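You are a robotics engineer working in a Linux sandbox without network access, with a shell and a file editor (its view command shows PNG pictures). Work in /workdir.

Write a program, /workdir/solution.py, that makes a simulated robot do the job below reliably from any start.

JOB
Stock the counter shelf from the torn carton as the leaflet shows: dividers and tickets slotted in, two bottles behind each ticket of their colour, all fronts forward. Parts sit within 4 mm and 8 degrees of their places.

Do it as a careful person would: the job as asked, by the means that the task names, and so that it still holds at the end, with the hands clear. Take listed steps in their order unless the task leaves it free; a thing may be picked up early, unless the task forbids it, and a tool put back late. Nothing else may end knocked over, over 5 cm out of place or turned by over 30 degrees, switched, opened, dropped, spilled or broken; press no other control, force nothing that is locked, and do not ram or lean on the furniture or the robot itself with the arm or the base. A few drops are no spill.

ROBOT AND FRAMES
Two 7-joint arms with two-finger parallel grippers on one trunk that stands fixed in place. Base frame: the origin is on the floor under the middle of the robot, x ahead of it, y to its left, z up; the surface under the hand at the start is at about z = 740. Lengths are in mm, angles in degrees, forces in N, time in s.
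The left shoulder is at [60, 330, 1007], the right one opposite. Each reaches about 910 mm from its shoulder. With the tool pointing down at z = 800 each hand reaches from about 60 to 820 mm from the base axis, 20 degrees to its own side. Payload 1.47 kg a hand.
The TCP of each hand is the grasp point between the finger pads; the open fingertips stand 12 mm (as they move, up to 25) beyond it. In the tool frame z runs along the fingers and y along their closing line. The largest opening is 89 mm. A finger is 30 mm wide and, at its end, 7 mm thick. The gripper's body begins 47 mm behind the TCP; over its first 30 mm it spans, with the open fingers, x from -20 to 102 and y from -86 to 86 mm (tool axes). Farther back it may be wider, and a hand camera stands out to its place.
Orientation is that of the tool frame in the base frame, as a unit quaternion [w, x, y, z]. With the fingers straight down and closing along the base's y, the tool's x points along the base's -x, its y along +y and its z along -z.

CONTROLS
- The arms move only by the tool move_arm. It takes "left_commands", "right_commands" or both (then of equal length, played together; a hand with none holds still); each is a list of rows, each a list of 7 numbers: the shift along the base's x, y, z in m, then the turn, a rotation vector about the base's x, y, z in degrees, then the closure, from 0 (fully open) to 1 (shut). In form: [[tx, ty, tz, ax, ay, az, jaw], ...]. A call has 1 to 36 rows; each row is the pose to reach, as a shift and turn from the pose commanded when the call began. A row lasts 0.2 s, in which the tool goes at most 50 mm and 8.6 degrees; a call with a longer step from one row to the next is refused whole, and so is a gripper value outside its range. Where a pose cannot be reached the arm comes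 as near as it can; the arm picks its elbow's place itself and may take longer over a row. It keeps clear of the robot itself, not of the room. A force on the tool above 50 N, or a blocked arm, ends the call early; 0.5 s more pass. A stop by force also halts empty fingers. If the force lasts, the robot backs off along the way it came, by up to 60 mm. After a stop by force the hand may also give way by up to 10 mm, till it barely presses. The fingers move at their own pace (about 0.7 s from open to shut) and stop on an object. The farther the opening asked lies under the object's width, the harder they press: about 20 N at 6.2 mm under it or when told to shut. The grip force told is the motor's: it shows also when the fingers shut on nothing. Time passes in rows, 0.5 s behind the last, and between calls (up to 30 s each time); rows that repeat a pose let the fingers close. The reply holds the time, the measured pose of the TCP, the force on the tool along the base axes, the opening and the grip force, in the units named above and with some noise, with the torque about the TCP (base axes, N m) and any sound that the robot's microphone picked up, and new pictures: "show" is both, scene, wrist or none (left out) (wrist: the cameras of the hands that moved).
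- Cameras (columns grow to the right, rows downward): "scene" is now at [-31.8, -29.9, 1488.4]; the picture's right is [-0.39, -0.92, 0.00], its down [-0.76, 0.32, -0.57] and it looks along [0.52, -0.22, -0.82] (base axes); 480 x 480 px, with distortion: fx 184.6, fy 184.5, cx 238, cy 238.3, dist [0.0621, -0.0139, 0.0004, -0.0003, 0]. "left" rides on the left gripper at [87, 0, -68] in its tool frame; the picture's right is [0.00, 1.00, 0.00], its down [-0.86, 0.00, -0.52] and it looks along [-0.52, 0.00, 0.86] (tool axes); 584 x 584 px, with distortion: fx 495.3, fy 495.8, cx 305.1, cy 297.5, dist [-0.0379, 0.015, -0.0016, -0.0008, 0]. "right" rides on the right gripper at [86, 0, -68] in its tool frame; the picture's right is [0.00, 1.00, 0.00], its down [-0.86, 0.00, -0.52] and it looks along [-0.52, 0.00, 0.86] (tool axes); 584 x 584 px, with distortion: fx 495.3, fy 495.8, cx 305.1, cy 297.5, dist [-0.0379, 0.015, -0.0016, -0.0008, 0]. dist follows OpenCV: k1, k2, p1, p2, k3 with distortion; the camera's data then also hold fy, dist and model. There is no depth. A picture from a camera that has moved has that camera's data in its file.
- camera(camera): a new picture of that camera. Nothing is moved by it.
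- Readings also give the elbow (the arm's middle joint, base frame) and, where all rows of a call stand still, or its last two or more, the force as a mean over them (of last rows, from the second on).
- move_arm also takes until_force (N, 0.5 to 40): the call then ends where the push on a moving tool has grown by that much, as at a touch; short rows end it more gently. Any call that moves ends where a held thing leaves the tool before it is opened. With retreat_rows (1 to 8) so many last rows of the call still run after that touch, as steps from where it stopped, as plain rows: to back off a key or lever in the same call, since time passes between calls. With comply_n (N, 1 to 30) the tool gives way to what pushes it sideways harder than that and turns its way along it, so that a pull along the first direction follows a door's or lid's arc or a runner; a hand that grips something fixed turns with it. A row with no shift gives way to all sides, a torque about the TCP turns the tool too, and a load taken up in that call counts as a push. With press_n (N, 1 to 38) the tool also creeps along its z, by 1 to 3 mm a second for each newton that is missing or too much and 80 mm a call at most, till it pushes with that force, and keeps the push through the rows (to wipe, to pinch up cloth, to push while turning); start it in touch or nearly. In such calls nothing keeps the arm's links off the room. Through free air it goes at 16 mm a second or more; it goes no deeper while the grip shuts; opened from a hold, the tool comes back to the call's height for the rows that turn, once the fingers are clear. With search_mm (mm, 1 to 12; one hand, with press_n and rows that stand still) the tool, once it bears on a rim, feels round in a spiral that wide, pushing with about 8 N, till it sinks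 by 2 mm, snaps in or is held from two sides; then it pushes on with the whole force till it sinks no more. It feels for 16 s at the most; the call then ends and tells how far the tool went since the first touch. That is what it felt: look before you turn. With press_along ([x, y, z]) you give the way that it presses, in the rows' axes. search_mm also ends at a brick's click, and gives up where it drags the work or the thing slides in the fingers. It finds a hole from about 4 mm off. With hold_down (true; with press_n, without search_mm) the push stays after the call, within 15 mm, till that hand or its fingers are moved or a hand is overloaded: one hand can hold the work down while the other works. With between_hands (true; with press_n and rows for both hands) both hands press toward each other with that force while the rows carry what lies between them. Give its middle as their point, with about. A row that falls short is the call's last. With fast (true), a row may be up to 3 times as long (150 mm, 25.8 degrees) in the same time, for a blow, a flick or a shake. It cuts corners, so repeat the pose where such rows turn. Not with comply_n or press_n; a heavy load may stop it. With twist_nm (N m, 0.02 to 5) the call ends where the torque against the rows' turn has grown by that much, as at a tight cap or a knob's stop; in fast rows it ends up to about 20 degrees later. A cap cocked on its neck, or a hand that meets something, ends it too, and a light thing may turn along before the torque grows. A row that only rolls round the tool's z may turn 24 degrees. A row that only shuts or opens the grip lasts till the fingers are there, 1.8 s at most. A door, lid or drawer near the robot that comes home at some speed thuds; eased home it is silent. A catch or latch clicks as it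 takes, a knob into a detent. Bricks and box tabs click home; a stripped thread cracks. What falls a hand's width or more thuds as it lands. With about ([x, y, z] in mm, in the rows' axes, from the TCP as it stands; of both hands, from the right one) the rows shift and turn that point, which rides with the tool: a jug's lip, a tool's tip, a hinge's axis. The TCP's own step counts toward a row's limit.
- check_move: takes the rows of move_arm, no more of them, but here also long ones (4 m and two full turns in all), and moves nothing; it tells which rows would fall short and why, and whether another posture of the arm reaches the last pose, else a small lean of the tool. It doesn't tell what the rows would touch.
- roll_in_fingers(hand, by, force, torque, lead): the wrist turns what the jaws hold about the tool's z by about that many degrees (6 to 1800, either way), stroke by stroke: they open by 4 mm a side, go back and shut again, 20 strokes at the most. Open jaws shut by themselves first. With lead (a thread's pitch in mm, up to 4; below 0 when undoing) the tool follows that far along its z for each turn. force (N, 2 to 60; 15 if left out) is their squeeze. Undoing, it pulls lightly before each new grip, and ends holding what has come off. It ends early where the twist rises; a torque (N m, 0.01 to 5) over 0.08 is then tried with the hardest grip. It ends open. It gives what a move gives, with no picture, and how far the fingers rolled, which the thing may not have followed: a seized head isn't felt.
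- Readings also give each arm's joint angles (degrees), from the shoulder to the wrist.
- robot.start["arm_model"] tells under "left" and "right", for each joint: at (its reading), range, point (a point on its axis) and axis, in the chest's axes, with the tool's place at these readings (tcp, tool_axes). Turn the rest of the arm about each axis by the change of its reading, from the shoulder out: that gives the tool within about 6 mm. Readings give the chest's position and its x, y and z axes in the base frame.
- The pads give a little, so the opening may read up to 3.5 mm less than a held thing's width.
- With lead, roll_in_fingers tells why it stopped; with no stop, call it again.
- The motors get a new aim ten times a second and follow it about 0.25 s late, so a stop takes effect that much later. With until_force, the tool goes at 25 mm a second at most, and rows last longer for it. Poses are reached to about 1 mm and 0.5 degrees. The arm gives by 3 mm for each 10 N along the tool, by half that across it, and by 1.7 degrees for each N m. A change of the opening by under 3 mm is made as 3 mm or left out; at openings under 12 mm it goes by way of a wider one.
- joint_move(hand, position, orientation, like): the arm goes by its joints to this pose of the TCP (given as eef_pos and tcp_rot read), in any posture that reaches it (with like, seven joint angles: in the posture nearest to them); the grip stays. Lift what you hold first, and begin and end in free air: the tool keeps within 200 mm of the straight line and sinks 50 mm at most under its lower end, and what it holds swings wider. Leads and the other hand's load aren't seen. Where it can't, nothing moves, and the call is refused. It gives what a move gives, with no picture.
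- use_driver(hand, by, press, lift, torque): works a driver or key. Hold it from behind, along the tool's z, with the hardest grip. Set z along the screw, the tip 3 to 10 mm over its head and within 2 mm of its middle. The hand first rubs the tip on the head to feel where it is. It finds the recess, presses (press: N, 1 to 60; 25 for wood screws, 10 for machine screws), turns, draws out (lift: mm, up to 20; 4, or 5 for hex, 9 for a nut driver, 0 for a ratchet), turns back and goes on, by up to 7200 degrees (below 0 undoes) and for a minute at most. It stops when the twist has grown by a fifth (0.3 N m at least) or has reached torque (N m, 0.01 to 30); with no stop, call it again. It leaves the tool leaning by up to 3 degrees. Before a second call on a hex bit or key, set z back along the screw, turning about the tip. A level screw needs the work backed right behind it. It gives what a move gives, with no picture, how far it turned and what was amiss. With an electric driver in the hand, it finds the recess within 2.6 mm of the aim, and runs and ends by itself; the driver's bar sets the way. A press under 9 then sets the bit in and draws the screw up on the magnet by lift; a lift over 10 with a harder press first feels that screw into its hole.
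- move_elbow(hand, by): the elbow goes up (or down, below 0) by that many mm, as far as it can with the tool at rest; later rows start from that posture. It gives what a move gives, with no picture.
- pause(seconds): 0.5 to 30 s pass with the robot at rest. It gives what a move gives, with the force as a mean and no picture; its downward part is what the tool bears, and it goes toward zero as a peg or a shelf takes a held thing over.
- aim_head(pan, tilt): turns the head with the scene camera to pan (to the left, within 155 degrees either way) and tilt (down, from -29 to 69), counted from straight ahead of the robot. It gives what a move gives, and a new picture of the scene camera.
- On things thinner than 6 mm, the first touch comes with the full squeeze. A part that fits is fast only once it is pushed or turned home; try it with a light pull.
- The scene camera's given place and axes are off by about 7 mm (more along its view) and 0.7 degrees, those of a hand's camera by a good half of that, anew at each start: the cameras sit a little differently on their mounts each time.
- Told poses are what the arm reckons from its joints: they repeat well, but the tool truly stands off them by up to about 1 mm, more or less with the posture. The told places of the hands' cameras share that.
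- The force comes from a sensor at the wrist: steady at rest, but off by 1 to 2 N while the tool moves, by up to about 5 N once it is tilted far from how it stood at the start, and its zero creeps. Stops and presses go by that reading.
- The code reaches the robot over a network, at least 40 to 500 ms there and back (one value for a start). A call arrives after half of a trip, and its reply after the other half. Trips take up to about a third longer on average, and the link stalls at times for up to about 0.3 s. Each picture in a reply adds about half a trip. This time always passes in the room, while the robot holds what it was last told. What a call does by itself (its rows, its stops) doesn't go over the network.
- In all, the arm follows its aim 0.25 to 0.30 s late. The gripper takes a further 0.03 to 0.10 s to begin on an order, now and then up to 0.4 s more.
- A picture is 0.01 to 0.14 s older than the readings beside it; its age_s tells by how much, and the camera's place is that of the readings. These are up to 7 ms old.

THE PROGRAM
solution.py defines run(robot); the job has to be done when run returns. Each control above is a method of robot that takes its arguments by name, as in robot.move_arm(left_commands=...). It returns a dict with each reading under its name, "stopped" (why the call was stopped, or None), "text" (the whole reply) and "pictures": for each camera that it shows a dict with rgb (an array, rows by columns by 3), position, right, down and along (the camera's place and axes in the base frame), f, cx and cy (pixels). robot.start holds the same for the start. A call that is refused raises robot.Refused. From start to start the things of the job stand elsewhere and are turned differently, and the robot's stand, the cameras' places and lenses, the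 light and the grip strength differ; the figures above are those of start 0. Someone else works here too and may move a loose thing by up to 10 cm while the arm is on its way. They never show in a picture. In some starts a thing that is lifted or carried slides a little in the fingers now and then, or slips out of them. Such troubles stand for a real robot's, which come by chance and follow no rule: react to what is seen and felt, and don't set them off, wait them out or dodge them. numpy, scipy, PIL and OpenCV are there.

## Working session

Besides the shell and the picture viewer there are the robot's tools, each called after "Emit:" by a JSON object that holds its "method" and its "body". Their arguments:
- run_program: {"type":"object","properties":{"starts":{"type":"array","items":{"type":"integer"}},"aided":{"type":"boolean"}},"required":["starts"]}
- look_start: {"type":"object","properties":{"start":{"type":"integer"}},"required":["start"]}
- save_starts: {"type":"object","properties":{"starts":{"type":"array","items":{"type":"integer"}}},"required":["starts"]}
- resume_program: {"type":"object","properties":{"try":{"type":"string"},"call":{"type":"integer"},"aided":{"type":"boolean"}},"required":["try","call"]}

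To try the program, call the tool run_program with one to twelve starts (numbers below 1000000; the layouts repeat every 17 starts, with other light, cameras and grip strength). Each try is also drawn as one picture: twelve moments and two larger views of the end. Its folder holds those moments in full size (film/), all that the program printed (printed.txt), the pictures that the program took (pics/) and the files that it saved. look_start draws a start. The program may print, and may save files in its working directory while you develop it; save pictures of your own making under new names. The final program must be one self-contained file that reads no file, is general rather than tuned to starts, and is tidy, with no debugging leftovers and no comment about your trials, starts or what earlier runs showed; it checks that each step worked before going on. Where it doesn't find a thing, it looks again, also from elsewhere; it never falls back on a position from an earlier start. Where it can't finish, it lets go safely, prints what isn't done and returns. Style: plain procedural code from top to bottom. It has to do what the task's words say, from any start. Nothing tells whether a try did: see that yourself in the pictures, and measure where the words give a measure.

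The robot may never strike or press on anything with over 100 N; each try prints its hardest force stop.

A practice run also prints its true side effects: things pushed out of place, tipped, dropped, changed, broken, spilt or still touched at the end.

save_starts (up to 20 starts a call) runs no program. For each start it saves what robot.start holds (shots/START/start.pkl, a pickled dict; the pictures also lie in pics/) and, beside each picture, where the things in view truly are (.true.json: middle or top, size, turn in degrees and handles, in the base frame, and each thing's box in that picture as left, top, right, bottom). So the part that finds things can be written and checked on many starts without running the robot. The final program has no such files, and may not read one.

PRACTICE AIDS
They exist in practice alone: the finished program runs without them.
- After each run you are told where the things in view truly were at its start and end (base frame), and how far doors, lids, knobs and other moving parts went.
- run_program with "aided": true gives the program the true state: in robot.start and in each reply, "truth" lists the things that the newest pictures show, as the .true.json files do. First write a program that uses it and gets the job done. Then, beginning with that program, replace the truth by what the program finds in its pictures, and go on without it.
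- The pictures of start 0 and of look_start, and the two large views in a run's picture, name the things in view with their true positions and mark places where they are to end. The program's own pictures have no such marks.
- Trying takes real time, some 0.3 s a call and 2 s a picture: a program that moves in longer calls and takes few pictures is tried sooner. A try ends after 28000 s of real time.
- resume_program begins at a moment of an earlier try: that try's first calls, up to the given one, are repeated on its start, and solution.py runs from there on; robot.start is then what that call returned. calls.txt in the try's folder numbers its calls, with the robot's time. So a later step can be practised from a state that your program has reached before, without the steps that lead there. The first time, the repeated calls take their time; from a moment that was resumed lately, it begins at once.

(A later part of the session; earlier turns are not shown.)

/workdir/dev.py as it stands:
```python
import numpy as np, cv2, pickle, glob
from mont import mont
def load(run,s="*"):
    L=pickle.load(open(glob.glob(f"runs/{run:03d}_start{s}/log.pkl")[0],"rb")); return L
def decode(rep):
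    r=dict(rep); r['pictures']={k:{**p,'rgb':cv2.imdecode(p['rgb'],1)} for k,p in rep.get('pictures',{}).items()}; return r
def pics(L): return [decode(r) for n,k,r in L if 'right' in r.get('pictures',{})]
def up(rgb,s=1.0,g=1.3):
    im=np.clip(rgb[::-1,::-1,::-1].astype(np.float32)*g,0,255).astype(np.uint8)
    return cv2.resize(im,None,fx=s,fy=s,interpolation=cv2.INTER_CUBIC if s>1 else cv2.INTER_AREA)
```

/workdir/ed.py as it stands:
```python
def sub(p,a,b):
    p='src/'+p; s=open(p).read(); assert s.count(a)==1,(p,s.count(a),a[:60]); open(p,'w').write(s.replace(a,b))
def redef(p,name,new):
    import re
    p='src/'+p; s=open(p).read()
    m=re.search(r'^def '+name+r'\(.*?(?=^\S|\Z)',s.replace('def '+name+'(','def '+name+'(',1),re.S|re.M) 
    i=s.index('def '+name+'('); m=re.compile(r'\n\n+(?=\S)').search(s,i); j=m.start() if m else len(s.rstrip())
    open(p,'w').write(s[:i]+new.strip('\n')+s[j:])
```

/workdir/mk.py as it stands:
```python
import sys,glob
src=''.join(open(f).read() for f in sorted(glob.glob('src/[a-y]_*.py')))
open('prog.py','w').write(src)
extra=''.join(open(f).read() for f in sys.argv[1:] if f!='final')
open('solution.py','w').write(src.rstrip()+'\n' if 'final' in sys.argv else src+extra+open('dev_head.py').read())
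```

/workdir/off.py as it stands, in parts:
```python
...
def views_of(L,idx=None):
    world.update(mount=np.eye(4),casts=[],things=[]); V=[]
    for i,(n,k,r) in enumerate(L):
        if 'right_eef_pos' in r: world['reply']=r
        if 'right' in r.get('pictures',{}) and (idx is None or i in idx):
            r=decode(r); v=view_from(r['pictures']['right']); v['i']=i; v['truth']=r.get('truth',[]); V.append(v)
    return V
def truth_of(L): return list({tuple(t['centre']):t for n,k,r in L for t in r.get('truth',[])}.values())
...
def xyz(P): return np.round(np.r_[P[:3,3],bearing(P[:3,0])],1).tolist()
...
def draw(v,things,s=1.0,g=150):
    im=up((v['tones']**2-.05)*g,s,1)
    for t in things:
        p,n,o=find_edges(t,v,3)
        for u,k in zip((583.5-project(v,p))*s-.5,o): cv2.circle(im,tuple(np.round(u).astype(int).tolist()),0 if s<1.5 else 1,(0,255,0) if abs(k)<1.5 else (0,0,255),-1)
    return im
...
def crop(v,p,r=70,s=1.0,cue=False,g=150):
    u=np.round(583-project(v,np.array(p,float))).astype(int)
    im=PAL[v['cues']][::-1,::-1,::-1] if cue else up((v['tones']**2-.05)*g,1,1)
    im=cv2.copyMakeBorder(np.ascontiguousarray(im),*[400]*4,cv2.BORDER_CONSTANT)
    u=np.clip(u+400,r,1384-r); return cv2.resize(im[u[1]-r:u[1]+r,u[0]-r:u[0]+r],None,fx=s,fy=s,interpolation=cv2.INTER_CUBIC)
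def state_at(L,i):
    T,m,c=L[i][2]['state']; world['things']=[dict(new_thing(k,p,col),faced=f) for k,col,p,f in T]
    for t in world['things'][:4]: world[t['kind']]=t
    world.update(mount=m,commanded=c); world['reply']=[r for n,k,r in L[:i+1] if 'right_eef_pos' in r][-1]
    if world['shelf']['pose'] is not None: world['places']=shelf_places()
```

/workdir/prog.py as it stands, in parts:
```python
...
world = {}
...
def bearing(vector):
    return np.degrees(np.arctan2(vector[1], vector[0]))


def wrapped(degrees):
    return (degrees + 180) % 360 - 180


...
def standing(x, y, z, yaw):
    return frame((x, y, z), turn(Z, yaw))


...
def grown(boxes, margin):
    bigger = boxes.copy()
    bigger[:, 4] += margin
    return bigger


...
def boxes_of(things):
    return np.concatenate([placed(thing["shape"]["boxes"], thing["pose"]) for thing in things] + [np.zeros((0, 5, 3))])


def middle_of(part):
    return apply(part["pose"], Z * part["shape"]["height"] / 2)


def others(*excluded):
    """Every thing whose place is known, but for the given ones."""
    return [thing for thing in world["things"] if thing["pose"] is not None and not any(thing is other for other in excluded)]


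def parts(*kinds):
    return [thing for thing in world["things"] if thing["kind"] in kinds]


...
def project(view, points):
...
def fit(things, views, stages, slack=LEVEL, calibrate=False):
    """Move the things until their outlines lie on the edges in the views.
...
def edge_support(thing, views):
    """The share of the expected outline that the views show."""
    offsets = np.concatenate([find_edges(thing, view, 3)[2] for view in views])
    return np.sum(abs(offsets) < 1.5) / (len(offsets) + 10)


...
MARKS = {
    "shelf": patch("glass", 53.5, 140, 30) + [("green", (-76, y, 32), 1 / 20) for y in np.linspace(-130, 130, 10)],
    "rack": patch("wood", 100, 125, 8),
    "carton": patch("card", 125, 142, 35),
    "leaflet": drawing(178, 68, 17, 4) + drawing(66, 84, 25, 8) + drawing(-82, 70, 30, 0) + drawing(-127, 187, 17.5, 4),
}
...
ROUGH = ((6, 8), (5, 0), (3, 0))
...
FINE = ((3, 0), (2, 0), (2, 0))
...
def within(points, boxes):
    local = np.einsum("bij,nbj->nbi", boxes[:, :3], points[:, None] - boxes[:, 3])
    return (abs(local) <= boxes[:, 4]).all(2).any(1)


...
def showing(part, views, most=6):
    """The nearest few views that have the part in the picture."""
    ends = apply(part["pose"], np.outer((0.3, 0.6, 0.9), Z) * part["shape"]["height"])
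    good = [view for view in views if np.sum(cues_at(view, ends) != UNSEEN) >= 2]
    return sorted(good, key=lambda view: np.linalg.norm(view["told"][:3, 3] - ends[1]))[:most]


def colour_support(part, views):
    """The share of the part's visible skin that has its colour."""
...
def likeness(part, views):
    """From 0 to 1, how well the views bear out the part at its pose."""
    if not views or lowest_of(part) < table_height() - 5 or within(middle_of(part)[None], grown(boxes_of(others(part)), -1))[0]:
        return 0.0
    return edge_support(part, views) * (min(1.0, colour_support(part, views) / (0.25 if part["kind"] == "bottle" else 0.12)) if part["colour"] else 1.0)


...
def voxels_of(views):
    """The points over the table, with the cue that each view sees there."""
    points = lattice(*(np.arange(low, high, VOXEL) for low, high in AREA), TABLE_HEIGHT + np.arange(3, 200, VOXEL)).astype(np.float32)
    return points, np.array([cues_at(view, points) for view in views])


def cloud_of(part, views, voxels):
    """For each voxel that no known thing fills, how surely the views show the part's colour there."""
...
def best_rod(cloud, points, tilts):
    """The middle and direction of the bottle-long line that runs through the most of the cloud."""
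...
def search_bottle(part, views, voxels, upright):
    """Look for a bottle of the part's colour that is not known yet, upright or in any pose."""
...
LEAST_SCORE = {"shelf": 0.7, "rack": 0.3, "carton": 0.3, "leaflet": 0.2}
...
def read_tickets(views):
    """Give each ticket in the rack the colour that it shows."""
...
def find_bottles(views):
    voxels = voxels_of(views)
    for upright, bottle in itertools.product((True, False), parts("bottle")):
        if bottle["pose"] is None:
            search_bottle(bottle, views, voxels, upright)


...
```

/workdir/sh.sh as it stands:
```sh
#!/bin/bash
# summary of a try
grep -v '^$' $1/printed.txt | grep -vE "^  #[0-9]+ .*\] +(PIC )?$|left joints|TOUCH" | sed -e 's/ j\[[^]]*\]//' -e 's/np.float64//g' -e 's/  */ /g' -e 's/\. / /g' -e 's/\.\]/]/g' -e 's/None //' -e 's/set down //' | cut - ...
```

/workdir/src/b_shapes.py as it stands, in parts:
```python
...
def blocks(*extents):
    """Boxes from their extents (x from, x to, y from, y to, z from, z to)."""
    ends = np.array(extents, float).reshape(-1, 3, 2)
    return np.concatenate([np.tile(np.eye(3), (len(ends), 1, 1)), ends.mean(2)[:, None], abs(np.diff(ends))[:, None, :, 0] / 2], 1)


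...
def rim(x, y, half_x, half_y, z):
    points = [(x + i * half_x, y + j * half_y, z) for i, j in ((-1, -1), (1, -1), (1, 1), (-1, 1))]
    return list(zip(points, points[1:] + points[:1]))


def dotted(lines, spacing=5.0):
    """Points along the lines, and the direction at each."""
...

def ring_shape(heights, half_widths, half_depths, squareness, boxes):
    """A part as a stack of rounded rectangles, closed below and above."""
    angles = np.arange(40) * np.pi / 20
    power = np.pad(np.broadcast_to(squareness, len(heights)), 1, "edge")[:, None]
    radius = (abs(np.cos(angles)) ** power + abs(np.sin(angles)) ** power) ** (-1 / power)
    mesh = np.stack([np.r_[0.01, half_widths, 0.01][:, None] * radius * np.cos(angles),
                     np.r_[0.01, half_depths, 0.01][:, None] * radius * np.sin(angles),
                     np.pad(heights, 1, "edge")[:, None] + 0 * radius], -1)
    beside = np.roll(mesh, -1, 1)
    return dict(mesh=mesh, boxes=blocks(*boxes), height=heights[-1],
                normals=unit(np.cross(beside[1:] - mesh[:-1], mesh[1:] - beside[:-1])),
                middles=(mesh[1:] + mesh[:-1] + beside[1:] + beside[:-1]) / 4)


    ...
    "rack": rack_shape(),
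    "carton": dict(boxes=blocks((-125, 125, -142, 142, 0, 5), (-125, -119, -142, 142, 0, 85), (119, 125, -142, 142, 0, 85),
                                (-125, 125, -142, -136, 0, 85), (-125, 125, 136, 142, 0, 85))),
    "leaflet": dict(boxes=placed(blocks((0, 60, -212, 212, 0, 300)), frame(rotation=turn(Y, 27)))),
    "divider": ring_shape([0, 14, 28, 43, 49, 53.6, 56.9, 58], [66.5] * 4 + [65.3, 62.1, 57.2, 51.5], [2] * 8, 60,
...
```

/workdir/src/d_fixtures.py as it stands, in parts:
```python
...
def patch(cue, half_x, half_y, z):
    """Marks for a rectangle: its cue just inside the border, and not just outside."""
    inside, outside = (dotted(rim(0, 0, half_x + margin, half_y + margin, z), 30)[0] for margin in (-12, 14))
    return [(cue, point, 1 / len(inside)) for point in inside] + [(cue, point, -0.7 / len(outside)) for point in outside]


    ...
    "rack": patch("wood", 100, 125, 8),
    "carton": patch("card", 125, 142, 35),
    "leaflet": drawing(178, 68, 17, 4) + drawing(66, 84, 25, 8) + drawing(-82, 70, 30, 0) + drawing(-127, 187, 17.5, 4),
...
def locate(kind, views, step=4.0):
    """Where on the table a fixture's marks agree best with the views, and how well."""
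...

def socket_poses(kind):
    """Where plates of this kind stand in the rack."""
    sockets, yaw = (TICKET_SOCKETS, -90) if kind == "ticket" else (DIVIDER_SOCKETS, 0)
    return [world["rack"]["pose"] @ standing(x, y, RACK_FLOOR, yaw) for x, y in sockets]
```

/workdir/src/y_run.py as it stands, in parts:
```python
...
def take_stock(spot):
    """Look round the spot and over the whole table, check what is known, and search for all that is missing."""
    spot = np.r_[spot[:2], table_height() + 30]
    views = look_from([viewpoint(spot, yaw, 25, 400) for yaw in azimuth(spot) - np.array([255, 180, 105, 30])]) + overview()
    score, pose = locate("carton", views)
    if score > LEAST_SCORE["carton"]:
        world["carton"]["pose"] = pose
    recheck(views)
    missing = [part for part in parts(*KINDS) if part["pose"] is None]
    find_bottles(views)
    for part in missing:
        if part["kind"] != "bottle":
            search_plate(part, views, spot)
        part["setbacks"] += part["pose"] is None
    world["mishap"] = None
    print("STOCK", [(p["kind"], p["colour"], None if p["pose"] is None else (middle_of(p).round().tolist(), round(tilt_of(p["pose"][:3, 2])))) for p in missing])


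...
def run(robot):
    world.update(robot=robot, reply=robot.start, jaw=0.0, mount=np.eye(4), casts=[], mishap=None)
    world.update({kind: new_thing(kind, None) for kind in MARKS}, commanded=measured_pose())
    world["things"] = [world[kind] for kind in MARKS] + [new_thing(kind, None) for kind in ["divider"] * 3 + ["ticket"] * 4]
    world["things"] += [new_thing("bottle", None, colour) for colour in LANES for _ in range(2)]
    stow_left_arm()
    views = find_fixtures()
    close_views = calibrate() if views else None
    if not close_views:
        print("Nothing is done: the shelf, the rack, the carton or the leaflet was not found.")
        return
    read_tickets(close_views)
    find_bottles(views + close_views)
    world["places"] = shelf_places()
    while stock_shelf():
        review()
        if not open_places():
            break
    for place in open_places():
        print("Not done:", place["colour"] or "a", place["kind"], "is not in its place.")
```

```bash
cd /workdir; for d in runs/021_start*; do echo == $d; ./sh.sh $d 200 | grep -vE "^(divider|ticket).*R True|heard: thud'\]$" | sed -e "s/^ #[0-9]* t[0-9.]* move_ .*\['heard: thud'\]/ thud/"; done
```

```text
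== runs/021_start1

bottle pink True 0.0 [ 0 0 100] lean 0 0 51 51 [ 588 -143 770] | H 0.62 | D touch 0.4 | R True [1.5 0 ]
bottle yellow True 0.0 [ 0 0 100] lean 0 0 51 51 [ 588 -213 770] | H 0.55 | D touch 0.0 | R True [2 0]
bottle yellow True 0.0 [ 0 0 100] lean 0 0 51 51 [ 588 -213 770] | H 0.74 | R True [0.3 0 ]
bottle blue True 8.7 [-5 0 98] lean 25 25 51 51 [ 588 -283 770] | H 0.55
 thud | CUT 312 5 18 [ 829 -486 1014] | R lost
RECHECK ticket black 0.89 2.0 6.3
STOCK [('bottle', 'yellow', None), ('bottle', 'blue', ([752.0, -438.0, 765.0], 86))]
NOPLAN bottle blue [ 752 -438 765] 366
bottle blue True 0.0 [ 0 0 100] lean 0 0 51 51 [ 588 -283 770] | H 0.63
 thud | CUT 378 31 32 [ 588 -282 988] | R lost
RECHECK divider 0.81 2.2 4.8
STOCK [('bottle', 'yellow', None), ('bottle', 'blue', ([575.0, -286.0, 818.0], 58))]
bottle blue False 61.7 [ 0 -21 106] lean 10 50 67 73 [ 380 -540 740] | H 0.75 | D touch 1.7 | R True 
bottle blue True 0.0 [ 0 0 100] lean 0 0 51 51 [ 588 -283 770] | H 0.64 | D touch -0.1 | R True [1 0]
bottle black True 0.0 [ 0 0 100] lean 0 0 51 51 [ 588 -353 770] | H 0.59 | D touch -0.4 | R True [0.7 0 ]
bottle pink True 16.4 [ 0 0 108] lean 0 0 51 40 [ 532 -143 770] | H 0.55 | D touch 0.3 | R True [10.7 0 ]
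bottle pink True 29.0 [ 0 0 135] lean 0 0 47 34 [ 543 -143 770] | H 0.76 | R True [1.2 0 ]
bottle black True 21.8 [ 0 0 108] lean 0 0 45 38 [ 532 -353 770] | H 0.63 | CUT 546 1 36 [ 680 -211 881] | R lost
STOCK [('bottle', 'yellow', None), ('bottle', 'black', ([681.0, -211.0, 808.0], 0))]
bottle black True 21.8 [ 0 0 108] lean 0 0 45 38 [ 532 -353 770] | H 0.55 | D touch 0.1 | R True [9 0]
bottle black True 29.0 [ 0 0 150] lean 0 0 45 39 [ 543 -353 770] | H 0.68 | R True [0.8 0 ]
NOPLAN bottle blue [ 752 -438 765] 628
NOPLAN bottle blue [ 752 -438 766] 634
STOCK [('bottle', 'yellow', None)]
NOPLAN bottle blue [ 752 -438 765] 680
STOCK [('bottle', 'yellow', None)]
NOPLAN bottle blue [ 752 -438 765] 726
STOCK [('bottle', 'yellow', None)]
NOPLAN bottle blue [ 752 -438 765] 772
STOCK [('bottle', 'yellow', None)]
NOPLAN bottle blue [ 752 -438 765] 818
STOCK [('bottle', 'yellow', None)]
NOPLAN bottle blue [ 752 -438 765] 864
STOCK [('bottle', 'yellow', None)]
NOPLAN bottle blue [ 752 -438 766] 910
STOCK [('bottle', 'yellow', None)]
NOPLAN bottle blue [ 752 -438 765] 956
STOCK [('bottle', 'yellow', None)]
NOPLAN bottle blue [ 752 -438 765] 1002
STOCK [('bottle', 'yellow', None)]
NOPLAN bottle blue [ 752 -438 766] 1048
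STOCK [('bottle', 'yellow', None)]
NOPLAN bottle blue [ 752 -438 765] 1094
STOCK [('bottle', 'yellow', None)]
NOPLAN bottle blue [ 753 -438 766] 1140
STOCK [('bottle', 'yellow', None)]
NOPLAN bottle blue [ 752 -438 765] 1186
STOCK [('bottle', 'yellow', None)]
Not done: yellow bottle is not in its place.
Not done: blue bottle is not in its place.
CPU 620
== runs/021_start10

ticket yellow True 0.0 [ 0 0 46] lean 0 0 24 24 [ 539 -264 760] | H 0.41 | R missed True [258.1 1.3]
bottle pink True 0.3 [-1 0 99] lean 5 5 51 51 [ 637 -194 770] | H 0.7
 thud | CUT 211 9 14 [ 786 -164 1017] | R lost
STOCK [('bottle', 'pink', None), ('bottle', 'blue', ([792.0, -553.0, 808.0], 0))]
bottle pink True 2.0 [ 1 0 107] lean 5 5 51 51 [ 637 -194 770] | H 0.49 | D touch 0.4 | R True [0.7 0 ]
bottle yellow True 1.4 [ 2 0 99] lean 10 10 51 51 [ 637 -264 770] | H 0.51
 thud | CUT 283 17 20 [ 638 -266 1015] | R lost
STOCK [('bottle', 'pink', None), ('bottle', 'yellow', ([637.0, -265.0, 838.0], 0))]
bottle blue False 33.0 [ 7 0 120] lean 35 35 50 50 [ 400 -520 740] | H 0.65
 thud | CUT 344 24 26 [ 407 -519 950] | R lost
STOCK [('bottle', 'pink', None), ('bottle', 'blue', None)]
bottle blue True 0.0 [ 0 0 100] lean 0 0 51 51 [ 637 -334 770] | H 0.62 | D touch 0.1 | R True [1.8 0 ]
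bottle black True 0.0 [ 0 0 100] lean 0 0 51 51 [ 638 -404 770] | H 0.59 | D touch -0.3 | R True [1.1 0 ]
bottle yellow True 23.1 [ -1 0 115] lean 5 5 50 37 [ 581 -264 770] | H 0.74
 thud | CUT 438 18 25 [ 474 -396 1030] | R lost
STOCK [('bottle', 'pink', None), ('bottle', 'yellow', None), ('bottle', 'blue', ([465.0, -516.0, 756.0], 92))]
bottle black False 40.2 [-10 0 95] lean 50 50 51 51 [ 460 -660 740] | H 0.47
 thud | CUT 492 9 24 [ 781 -609 1011] | R lost
STOCK [('bottle', 'pink', None), ('bottle', 'yellow', None), ('bottle', 'black', ([877.0, -675.0, 767.0], 90))]
NOPLAN bottle black [ 878 -674 767] 540
bottle blue False 82.2 [ 0 -13 58] lean 9 10 71 71 [ 395 -466 756] | H 0.82 | D touch 10.0 | R lost
RECHECK bottle black 0.83 2.4 8.2
STOCK [('bottle', 'pink', None), ('bottle', 'yellow', None), ('bottle', 'blue', None)]
STOCK [('bottle', 'pink', None), ('bottle', 'yellow', None), ('bottle', 'blue', ([403.0, -552.0, 756.0], 92))]
bottle blue False 54.7 [ 0 -14 82] lean 47 45 73 73 [ 400 -560 740] | H 0.74 | D touch -0.7 | R True [297.2 92 ]
bottle blue True 18.8 [ 0 0 108] lean 0 0 51 38 [ 581 -334 770] | H 0.8 | D touch 0.0 | R True [11.6 0 ]
bottle blue True 29.0 [ 0 0 150] lean 0 0 45 39 [ 592 -334 770] | H 0.73 | R True [0.7 0 ]
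NOPLAN bottle black [ 877 -674 767] 696
NOPLAN bottle black [ 878 -674 767] 702
NOPLAN bottle black [ 878 -674 767] 708
RECHECK ticket black 0.89 4.1 0.8
STOCK [('bottle', 'pink', None), ('bottle', 'yellow', None)]
NOPLAN bottle black [ 878 -674 767] 788
STOCK [('bottle', 'pink', None), ('bottle', 'yellow', None)]
NOPLAN bottle black [ 878 -674 767] 833
RECHECK ticket black 0.83 2.1 1.3
STOCK [('bottle', 'pink', None), ('bottle', 'yellow', None)]
NOPLAN bottle black [ 878 -674 767] 883
RECHECK bottle black 0.85 1.2 6.3
STOCK [('bottle', 'pink', None), ('bottle', 'yellow', None)]
NOPLAN bottle black [ 878 -673 767] 928
RECHECK ticket black 0.85 1.9 1.6
STOCK [('bottle', 'pink', None), ('bottle', 'yellow', None)]
NOPLAN bottle black [ 878 -673 767] 979
RECHECK ticket black 0.86 2.3 1.6
STOCK [('bottle', 'pink', None), ('bottle', 'yellow', None)]
NOPLAN bottle black [ 878 -673 767] 1030
RECHECK ticket black 0.82 2.0 1.2
STOCK [('bottle', 'pink', None), ('bottle', 'yellow', None)]
NOPLAN bottle black [ 878 -673 767] 1081
RECHECK ticket black 0.83 2.5 1.2
STOCK [('bottle', 'pink', None), ('bottle', 'yellow', None)]
NOPLAN bottle black [ 878 -673 767] 1132
RECHECK ticket black 0.85 2.3 1.7
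STOCK [('bottle', 'pink', None), ('bottle', 'yellow', None)]
Not done: pink bottle is not in its place.
Not done: yellow bottle is not in its place.
Not done: black bottle is not in its place.
CPU 621
== runs/021_start5

divider True 0.0 [ 0 0 43] lean 0 0 24 24 [ 564 -179 770] | H 0.91 | D touch 6.2
 #59 t152.8 move_ [563.4, -178.2, 818.2] w5.2 F[0.5, -12.5, 9.6] ['the right tool went since the first touch: [-1.7, 1.0, -0.9]'] | SEARCH 5.4 | R True [1.3 0.1]
divider True 0.0 [ 0 0 43] lean 0 0 24 24 [ 564 -249 770] | H 0.93 | D touch 3.7
 #80 t224.0 move_ [561.9, -249.9, 816.2] w4.0 F[0.1, -0.9, -0.1] ['the right tool went since the first touch: [-2.0, -0.7, -0.1]', 'stopped in row 1 (right hand): it sank and bears again, or is held f | SEARCH touch 3.4 | R True [1.5 0.4]
bottle pink True 1.4 [ 0 0 100] lean 0 0 51 51 [ 587 -144 770] | H 0.65 | D touch 1.5 | R True [1 0]
bottle yellow True 0.3 [-1 0 99] lean 5 5 51 51 [ 587 -214 770] | H 0.62 | D touch 0.4 | R True [1.5 0 ]
bottle blue True 0.0 [ 0 0 100] lean 0 0 51 51 [ 587 -284 770] | H 0.55
 thud | CUT 285 6 19 [ 688 -605 1018] | R lost
STOCK [('bottle', 'blue', None)]
bottle blue False 19.1 [-2 0 99] lean 10 10 62 62 [ 400 -720 740] | H 0.72
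 thud | CUT 339 12 20 [ 465 -742 1015] | R lost
STOCK [('bottle', 'blue', ([548.0, -746.0, 764.0], 85)), ('bottle', 'blue', None)]
bottle black True 4.0 [ 0 0 108] lean 0 0 45 51 [ 587 -354 770] | H 0.67 | D touch -0.4 | R True [2 0]
bottle black True 0.0 [ 0 0 100] lean 0 0 51 51 [ 587 -354 770] | H 0.52 | R True [0.9 0 ]
NOPLAN bottle blue [ 548 -745 766] 419
STOCK [('bottle', 'blue', None)]
NOPLAN bottle blue [ 548 -745 766] 462
STOCK [('bottle', 'blue', None)]
NOPLAN bottle blue [ 548 -745 766] 506
STOCK [('bottle', 'blue', None)]
NOPLAN bottle blue [ 548 -745 766] 551
STOCK [('bottle', 'blue', None)]
NOPLAN bottle blue [ 548 -745 766] 595
STOCK [('bottle', 'blue', None)]
Not done: blue bottle is not in its place.
Not done: pink bottle is not in its place.
Not done: yellow bottle is not in its place.
Not done: blue bottle is not in its place.
Not done: black bottle is not in its place.
CPU 225
```

```bash
cd /workdir && python3 mk.py && cat > t18.py <<'E'
from off import *
L=load(21,1); V=views_of(L,range(0,52)); print(len(V))
state_at(L,53)
for b in parts('bottle'): print(b['colour'],None if b['pose'] is None else xyz(b['pose']))
print([xyz(world[k]['pose']) for k in MARKS])
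part=[b for b in parts('bottle') if b['pose'] is None][0]
part['pose']=standing(503,-425,740,31)
near=showing(part,V); print(likeness(part,near),edge_support(part,near),colour_support(part,near))
fit([part],near,ROUGH+FINE); print(xyz(part['pose']),likeness(part,near),edge_support(part,near),colour_support(part,near), within(middle_of(part)[None], grown(boxes_of(others(part)), -1)))
ims=[crop(v,middle_of(part),100,1.0) for v in near]; cu=[crop(v,middle_of(part),100,1.0,True) for v in near]
cv2.imwrite('v/a.png',np.vstack([np.hstack(ims),np.hstack(cu)]))
part['pose']=None
vox=voxels_of(V); cloud=cloud_of(part,V,vox); print(best_rod(cloud,vox[0],[0])); print(search_bottle(part,V,vox,True))
E
python3 t18.py
```

```text
25
pink [574.5, -606.6, 745.5, 26.5]
pink [708.8, -371.9, 740.8, 165.4]
yellow [377.7, -511.4, 739.6, 58.7]
yellow None
blue [659.2, -639.4, 745.1, 109.7]
blue [834.1, -488.7, 740.8, 148.1]
black [680.4, -211.0, 740.0, 95.3]
black [696.9, -292.4, 740.0, 60.2]
[[565.4, -248.0, 740.3, 0.1], [584.8, 52.0, 740.2, 0.1], [604.0, -586.0, 740.0, -9.0], [820.0, -194.0, 740.0, -1.5]]
0.32364096080910243 0.32364096080910243 0.8062015503875969
[504.1, -427.6, 741.1, 32.9] 0.0 0.6169405815423514 0.8063660477453581 [ True]
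(array([ 502., -420.,  833.]), array([0., 0., 1.]))
False
```

View /workdir/v/a.png

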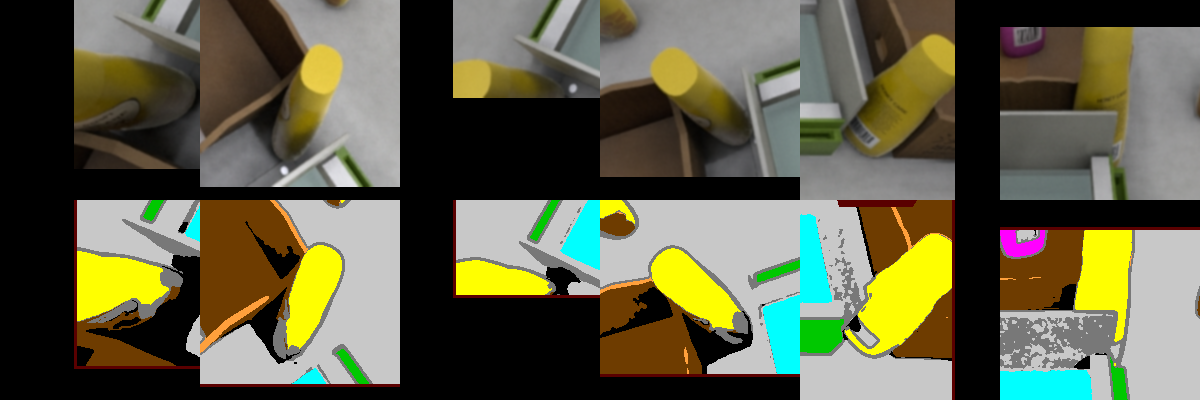

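```bash
cd /workdir && cat > t18.py <<'E'
from off import *
ims=[]
for s,c in ((1,(593,-577,760)),(10,(654,-624,760))):
    L=load(21,s); V=views_of(L,range(0,52)); state_at(L,53)
    print([t for t in truth_of(L) if 'carton' in t['name']][:1])
    c=np.array(c,float)
    ok=[v for v in V if np.all(abs(project(v,c)-292)<150)]
    print([v['i'] for v in ok])
    ims+=[up((v['tones']**2-.05)*190,0.85,1) for v in ok[:3]]
cv2.imwrite('v/a.png',np.vstack([np.hstack(ims[:3]),np.hstack(ims[3:6])]))
E
python3 t18.py
```

```text
[{'name': 'torn carton', 'centre': [593.0, -577.0, 782.0], 'size': [285.0, 250.0, 85.0], 'yaw': -91.0, 'tilt': 0, 'foot_top_z': [740.0, 825.0]}]
[9, 11, 18, 20, 30]
[{'name': 'torn carton', 'centre': [651.0, -624.0, 782.0], 'size': [285.0, 250.0, 85.0], 'yaw': -90.0, 'tilt': 0, 'foot_top_z': [740.0, 825.0]}]
[13, 30, 32]
```

View /workdir/v/a.png

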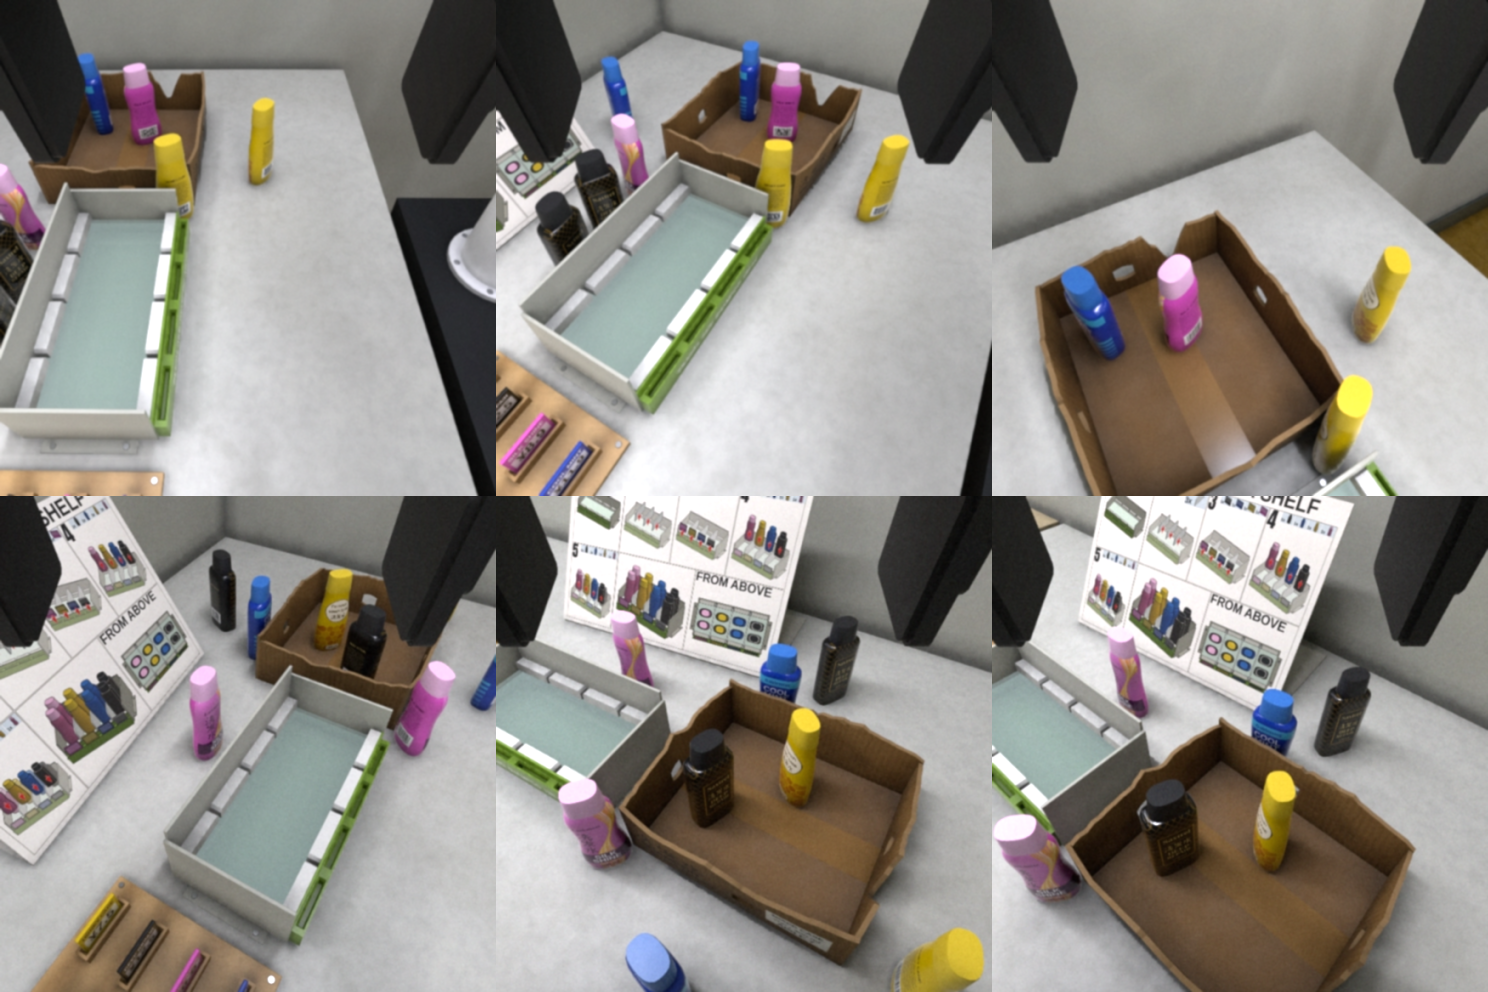

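```bash
cd /workdir && cat > e1.py <<'E'
from ed import *
sub('b_shapes.py','''    "carton": dict(boxes=blocks((-125, 125, -142, 142, 0, 5), (-125, -119, -142, 142, 0, 85), (119, 125, -142, 142, 0, 85),
                                (-125, 125, -142, -136, 0, 85), (-125, 125, 136, 142, 0, 85))),
''','''    "carton": carton_shape(),
''')
sub('b_shapes.py','def ring_shape(','''def carton_shape():
    """The torn upper edges are uneven, so only the lower edges and the corners are given."""
    boxes = [(-125, 125, -142.5, 142.5, 0, 5)]
    for side in (-1, 1):
        boxes += [(side * 119.5, side * 125, -142.5, 142.5, 0, 85), (-125, 125, side * 137, side * 142.5, 0, 85)]
    lines = rim(0, 0, 125, 142.5, 0) + rim(0, 0, 119.5, 137, 5)
    return dict(boxes=blocks(*boxes), edges=dotted(lines + [(start, (*start[:2], 65)) for start, _ in lines]))


def ring_shape(''')
E
python3 e1.py; python3 mk.py; cat > t18.py <<'E'
from off import *
import sys
ims=[]
for run,s in ((21,1),(21,10),(21,5),(17,9),(17,0),(17,4),(17,7)):
    L=load(run,s); V=views_of(L,range(0,54))[:22]; state_at(L,V[-1]['i']+2)
    T=[t for t in truth_of(L[:60]) if 'carton' in t['name']][0]; c=world['carton']
    err=lambda:(np.round(c['pose'][:2,3]-T['centre'][:2],1),round(wrapped(bearing(c['pose'][:3,0])-T['yaw']-90),1),round(edge_support(c,V),2))
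    P=c['pose']; out=[err()]; t=time.time()
    for yaw in (0,-7,7):
        c['pose']=P@standing(0,0,0,yaw)
        fit([c],V,((8,14),(6,8),(4,4),(3,0),(3,0))); out.append(err())
    print(run,s,*out,round(time.time()-t,1))
    if s in (1,10): ims+=[draw(v,[c],0.85,190) for v in V if np.all(abs(project(v,c['pose'][:3,3])-292)<150)][-2:]
cv2.imwrite('v/a.png',np.hstack(ims))
E
python3 t18.py
```

```text
21 1 (array([11., -9.]), np.float64(-8.0), np.float64(0.36)) (array([ 6.6, -9.8]), np.float64(-2.8), np.float64(0.42)) (array([ 2.6, -5.2]), np.float64(-11.2), np.float64(0.35)) (array([  7.6, -11.2]), np.float64(-0.8), np.float64(0.5)) 0.7
21 10 (array([21., 10.]), np.float64(0.0), np.float64(0.38)) (array([7.1, 7.9]), np.float64(0.7), np.float64(0.49)) (array([ 4.2, 15.3]), np.float64(-5.9), np.float64(0.41)) (array([10.1, -6.3]), np.float64(4.1), np.float64(0.45)) 0.6
21 5 (array([15.,  8.]), np.float64(3.0), np.float64(0.32)) (array([ 9.1, -9.7]), np.float64(0.4), np.float64(0.45)) (array([ 8. , 10.2]), np.float64(-1.2), np.float64(0.39)) (array([ 7.6, -7.9]), np.float64(4.3), np.float64(0.39)) 0.7
17 9 (array([21.,  0.]), np.float64(0.0), np.float64(0.32)) (array([  8.1, -12.5]), np.float64(-1.3), np.float64(0.42)) (array([ 7.1, -1.5]), np.float64(-4.2), np.float64(0.39)) (array([  5.7, -12.1]), np.float64(2.9), np.float64(0.4)) 0.6
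17 0 (array([ 1., 10.]), np.float64(0.0), np.float64(0.4)) (array([ 6.4, 11.7]), np.float64(-0.6), np.float64(0.5)) (array([ 3.6, 21.3]), np.float64(-6.7), np.float64(0.42)) (array([ 2.7, -3.8]), np.float64(3.9), np.float64(0.44)) 0.7
17 4 (array([11.,  6.]), np.float64(0.0), np.float64(0.27)) (array([  6.3, -13.6]), np.float64(-0.3), np.float64(0.51)) (array([-0.5,  4.2]), np.float64(-7.9), np.float64(0.31)) (array([  8.4, -10.1]), np.float64(2.7), np.float64(0.39)) 0.7
17 7 (array([-2.,  0.]), np.float64(-1.5), np.float64(0.46)) (array([ 5. , -1.5]), np.float64(-0.2), np.float64(0.5)) (array([6.6, 0.2]), np.float64(-7.0), np.float64(0.47)) (array([ 6.6, -8.5]), np.float64(3.1), np.float64(0.51)) 0.7
```

```bash
cd /workdir && cat > t19.py <<'E'
from off import *
ims=[]
for run,s in ((21,1),(21,10)):
    L=load(run,s); V=views_of(L,range(0,54))[:22]; state_at(L,V[-1]['i']+2)
    T=[t for t in truth_of(L[:60]) if 'carton' in t['name']][0]; c=world['carton']; c['pose']=standing(*T['centre'][:2],740,T['yaw']+90)
    ims+=[draw(v,[c],1.25,220) for v in V if np.all(abs(project(v,c['pose'][:3,3])-292)<170)][-2:]
cv2.imwrite('v/a.png',np.vstack([np.hstack(ims[:2]),np.hstack(ims[2:])]))
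E
python3 t19.py
```

```text
(no output)
```

View /workdir/v/a.png

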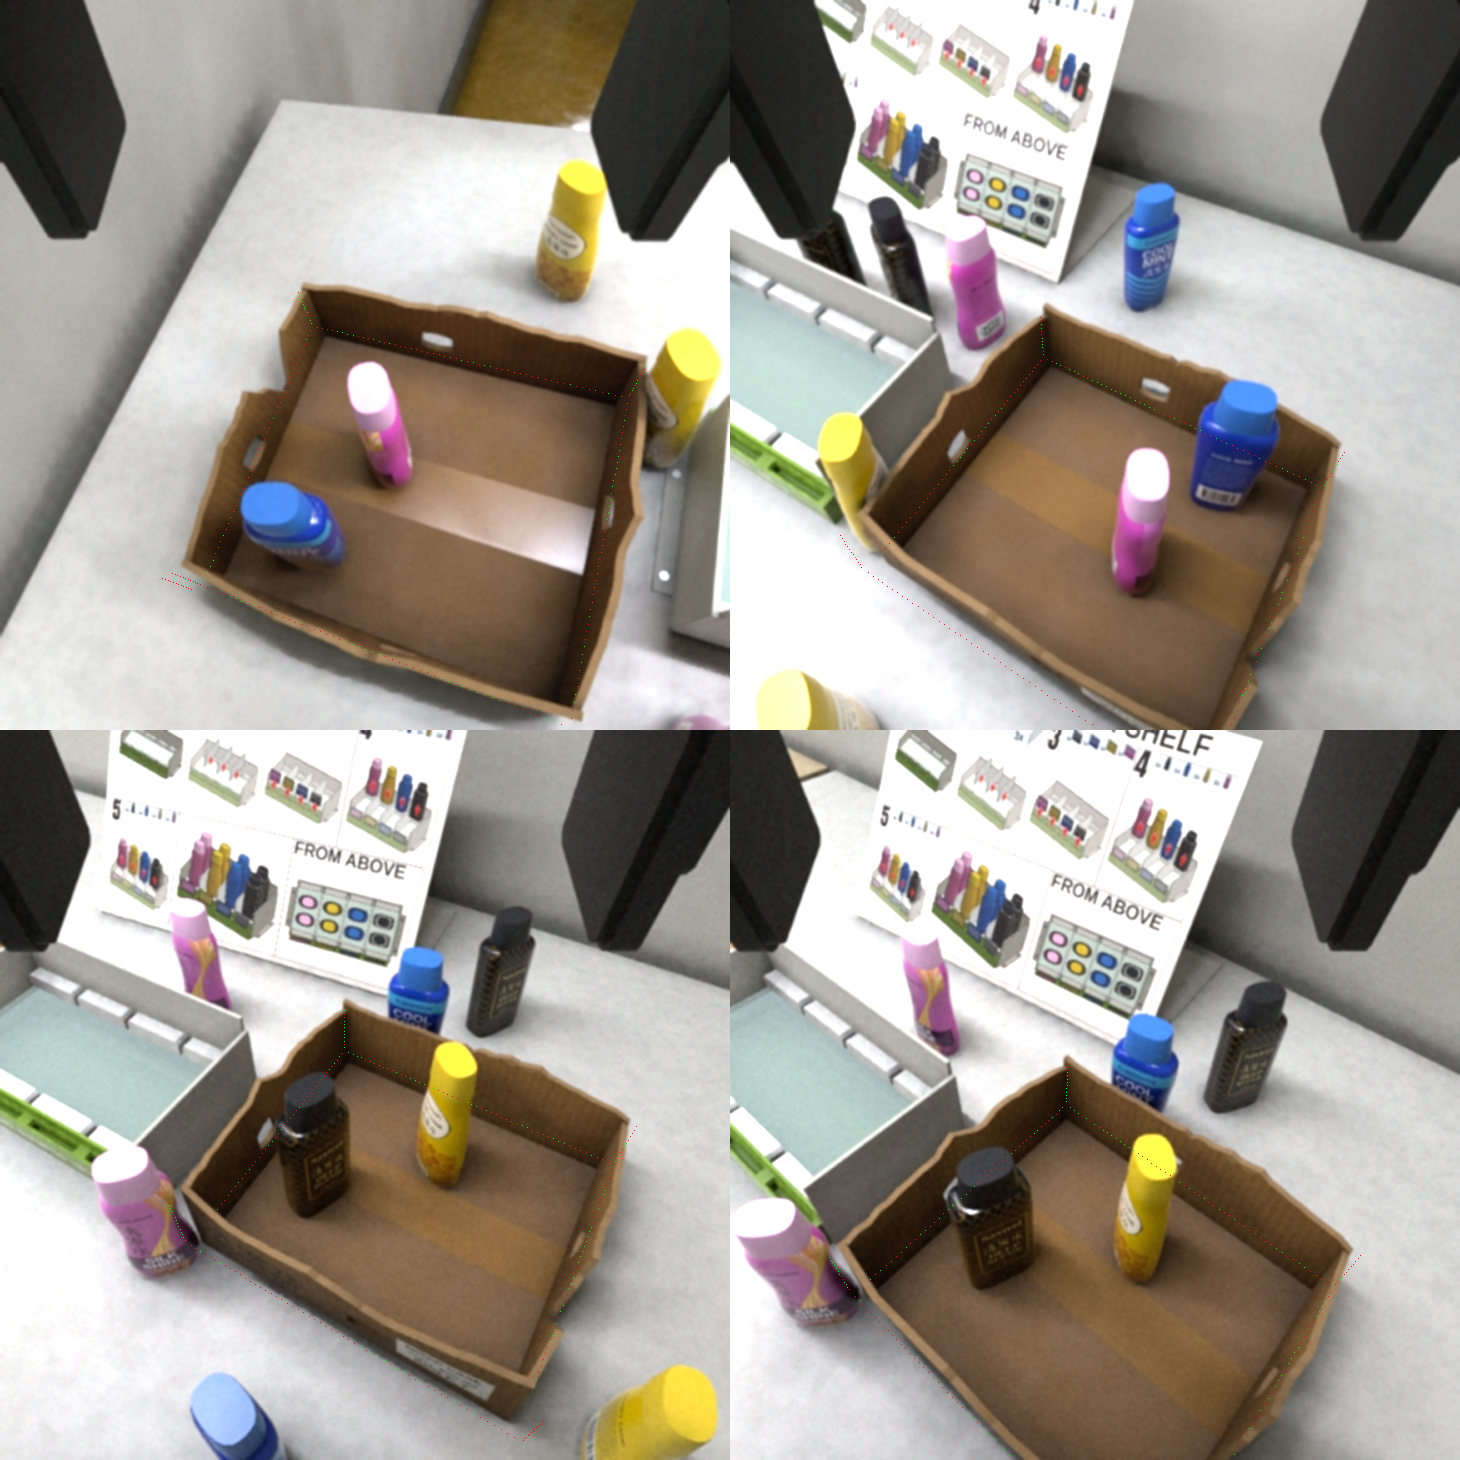

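```bash
cd /workdir && cat > t19.py <<'E'
from off import *
def shape(a,b,t=5.5):
    boxes = [(-a, a, -b, b, 0, 5)]
    for side in (-1, 1): boxes += [(side * (a-t), side * a, -b, b, 0, 75), (-a, a, side * (b-t), side * b, 0, 75)]
    lines = rim(0, 0, a, b, 0) + rim(0, 0, a-t, b-t, 5)
    return dict(boxes=blocks(*boxes), edges=dotted(lines + [(start, (*start[:2], 65)) for start, _ in lines]))
for run,s in ((21,1),(21,10),(17,0),(17,7)):
    L=load(run,s); V=views_of(L,range(0,54))[:22]; state_at(L,V[-1]['i']+2)
    T=[t for t in truth_of(L[:60]) if 'carton' in t['name']][0]; c=world['carton']; R=[]
    for a in range(112,124,2):
      for b in range(126,140,2):
        c['shape']=shape(a,b); c['pose']=standing(*T['centre'][:2],740,T['yaw']+90)
        fit([c],V,((8,10),(6,4),(3,0),(3,0))); R.append((round(edge_support(c,V),2),a,b,np.round(c['pose'][:2,3]-T['centre'][:2],1).tolist(),round(wrapped(bearing(c['pose'][:3,0])-T['yaw']-90),1)))
    print(s,T['size'],[tuple(map(lambda x: x if isinstance(x,list) else float(x),r)) for r in sorted(R)[::-1][:3]])
E
python3 t19.py
```

```text
1 [285.0, 250.0, 85.0] [(0.62, 116.0, 132.0, [-1.4, -1.9], -0.8), (0.62, 114.0, 130.0, [-1.1, -0.5], -0.9), (0.61, 116.0, 130.0, [-1.4, -0.3], -0.6)]
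10 [285.0, 250.0, 85.0] [(0.67, 116.0, 132.0, [-0.6, -1.3], 0.4), (0.66, 114.0, 130.0, [-0.6, -0.1], -0.2), (0.65, 118.0, 132.0, [-0.1, -1.8], 0.1)]
0 [285.0, 250.0, 85.0] [(0.63, 114.0, 130.0, [-3.8, -0.1], -0.2), (0.62, 118.0, 130.0, [-1.2, -0.2], -0.1), (0.6, 122.0, 130.0, [3.5, -0.2], -0.3)]
7 [285.0, 250.0, 85.0] [(0.63, 118.0, 128.0, [-3.5, -3.2], 0.1), (0.62, 118.0, 130.0, [-3.5, -5.0], 0.0), (0.62, 116.0, 130.0, [-5.0, -5.2], 0.1)]
```

```bash
cd /workdir && cat > e1.py <<'E'
from ed import *
redef('b_shapes.py','carton_shape','''
def carton_shape():
    """The torn upper edges are uneven and bulge outward, so only the lower edges and the corners are given."""
    boxes = [(-115.5, 115.5, -130.5, 130.5, 0, 5)]
    for side, (inner, outer, low) in itertools.product((-1, 1), ((110, 115.5, 0), (115.5, 122, 45))):
        boxes += [(side * inner, side * outer, -130.5, 130.5, low, 85), (-115.5, 115.5, side * (inner + 15), side * (outer + 15), low, 85)]
    lines = rim(0, 0, 115.5, 130.5, 0) + rim(0, 0, 110, 125, 5)
    return dict(boxes=blocks(*boxes), edges=dotted(lines + [(start, (*start[:2], 45)) for start, _ in lines]))
''')
sub('d_fixtures.py','patch("card", 125, 142, 35)','patch("card", 119, 135, 35)')
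sub('d_fixtures.py','def socket_poses(','''def fit_carton(views):
    """Fit the carton by its edges, from where it was and from where its colour shows."""
    carton, tried = world["carton"], []
    for pose, yaw in itertools.product((carton["pose"], locate("carton", views)[1]), (0, -7, 7)):
        carton["pose"] = standing(*pose[:2, 3], world["shelf"]["pose"][2, 3], bearing(pose[:3, 0]) + yaw)
        fit([carton], views, ((8, 14), (6, 8), (4, 4), (3, 0), (3, 0)))
        tried.append((edge_support(carton, views), carton["pose"]))
    carton["pose"] = max(tried, key=lambda entry: entry[0])[1]


def socket_poses(''')
sub('y_run.py','''    score, pose = locate("carton", views)
    if score > LEAST_SCORE["carton"]:
        world["carton"]["pose"] = pose
''','''    fit_carton(views)
''')
sub('y_run.py','''    read_tickets(close_views)
''','''    read_tickets(close_views)
    fit_carton(views + close_views)
''')
E
python3 e1.py; python3 mk.py; cat > t18.py <<'E'
from off import *
for run,s in ((21,1),(21,10),(21,5),(17,9),(17,0),(17,4),(17,7)):
    L=load(run,s); V=views_of(L,range(0,54))[:22]; state_at(L,V[-1]['i']+2)
    for b in parts('bottle'): b['pose']=None
    T=[t for t in truth_of(L[:60]) if 'carton' in t['name']][0]; c=world['carton']
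    err=lambda:(np.round(c['pose'][:2,3]-T['centre'][:2],1).tolist(),float(round(wrapped(bearing(c['pose'][:3,0])-T['yaw']-90),1)),float(round(edge_support(c,V),2)))
    sc,c['pose']=locate('carton',V[:15]); out=[round(float(sc),2),err()]; t=time.time(); fit_carton(V); out.append(err()); t1=time.time(); find_bottles(V)
    print(run,s,*out,round(t1-t,1),round(time.time()-t1,1),[None if b['pose'] is None else float(round(likeness(b,showing(b,V)),2)) for b in parts('bottle')])
E
python3 t18.py
```

```text
21 1 0.44 ([7.0, -13.0], 4.0, 0.38) ([-1.5, -0.2], -0.9, 0.6) 2.0 76.5 [0.67, None, None, None, 0.89, 0.72, None, None]
21 10 0.45 ([25.0, -18.0], -1.5, 0.3) ([-0.7, -0.4], -0.1, 0.58) 1.7 65.1 [None, None, 0.85, None, 0.9, None, 0.87, None]
21 5 0.45 ([3.0, 4.0], 7.5, 0.37) ([-1.3, 2.1], 0.1, 0.58) 1.8 52.0 [0.71, 0.87, None, None, 0.76, 0.78, None, None]
17 9 0.44 ([5.0, -4.0], -18.0, 0.31) ([20.0, -3.1], 0.5, 0.46) 1.7 52.4 [0.8, 0.81, None, None, 0.85, None, None, 0.77]
17 0 0.43 ([-3.0, 14.0], 1.5, 0.38) ([-3.5, -0.2], -0.1, 0.61) 1.6 63.7 [0.71, None, 0.8, None, 0.63, None, None, None]
17 4 0.51 ([-5.0, 6.0], -1.5, 0.43) ([-3.1, -1.7], -0.2, 0.75) 1.6 30.4 [0.84, 0.77, 0.85, None, 0.88, 0.9, 0.89, None]
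17 7 0.46 ([-10.0, 12.0], 1.5, 0.5) ([-5.4, -5.8], 0.1, 0.6) 1.8 62.3 [0.76, None, 0.76, None, None, None, None, None]
```

```bash
cd /workdir && cat > t19.py <<'E'
from off import *
L=load(21,1); V=views_of(L,range(0,60)); print([(v['i']) for v in V]); print([n[:1] for n,k,r in L[:60]])
for i in range(44,56):
    state_at(L,i); print(i,world['mount'][:3,3].round(2),sum(b['pose'] is not None for b in parts('bottle')))
E
python3 t19.py
```

```text
[0, 3, 5, 7, 9, 11, 13, 16, 18, 20, 22, 24, 26, 28, 30, 32, 34, 36, 38, 40, 42, 44, 46, 48, 50, 52, 54]
['s', 'm', 'm', 'c', 'm', 'c', 'm', 'c', 'm', 'c', 'm', 'c', 'm', 'c', 'j', 'm', 'c', 'm', 'c', 'm', 'c', 'm', 'c', 'm', 'c', 'm', 'c', 'm', 'c', 'm', 'c', 'm', 'c', 'm', 'c', 'm', 'c', 'm', 'c', 'm', 'c', 'm', 'c', 'm', 'c', 'm', 'c', 'm', 'c', 'm', 'c', 'm', 'c', 'm', 'c', 'm', 'm', 'm', 'm', 'm']
44 [0. 0. 0.] 0
45 [0. 0. 0.] 0
46 [0. 0. 0.] 0
47 [ 1.41  2.46 -0.63] 7
48 [ 1.41  2.46 -0.63] 7
49 [ 1.41  2.46 -0.63] 7
50 [ 1.41  2.46 -0.63] 7
51 [ 1.41  2.46 -0.63] 7
52 [ 1.41  2.46 -0.63] 7
53 [ 1.41  2.46 -0.63] 7
54 [ 1.41  2.46 -0.63] 7
55 [ 1.41  2.46 -0.63] 7
```

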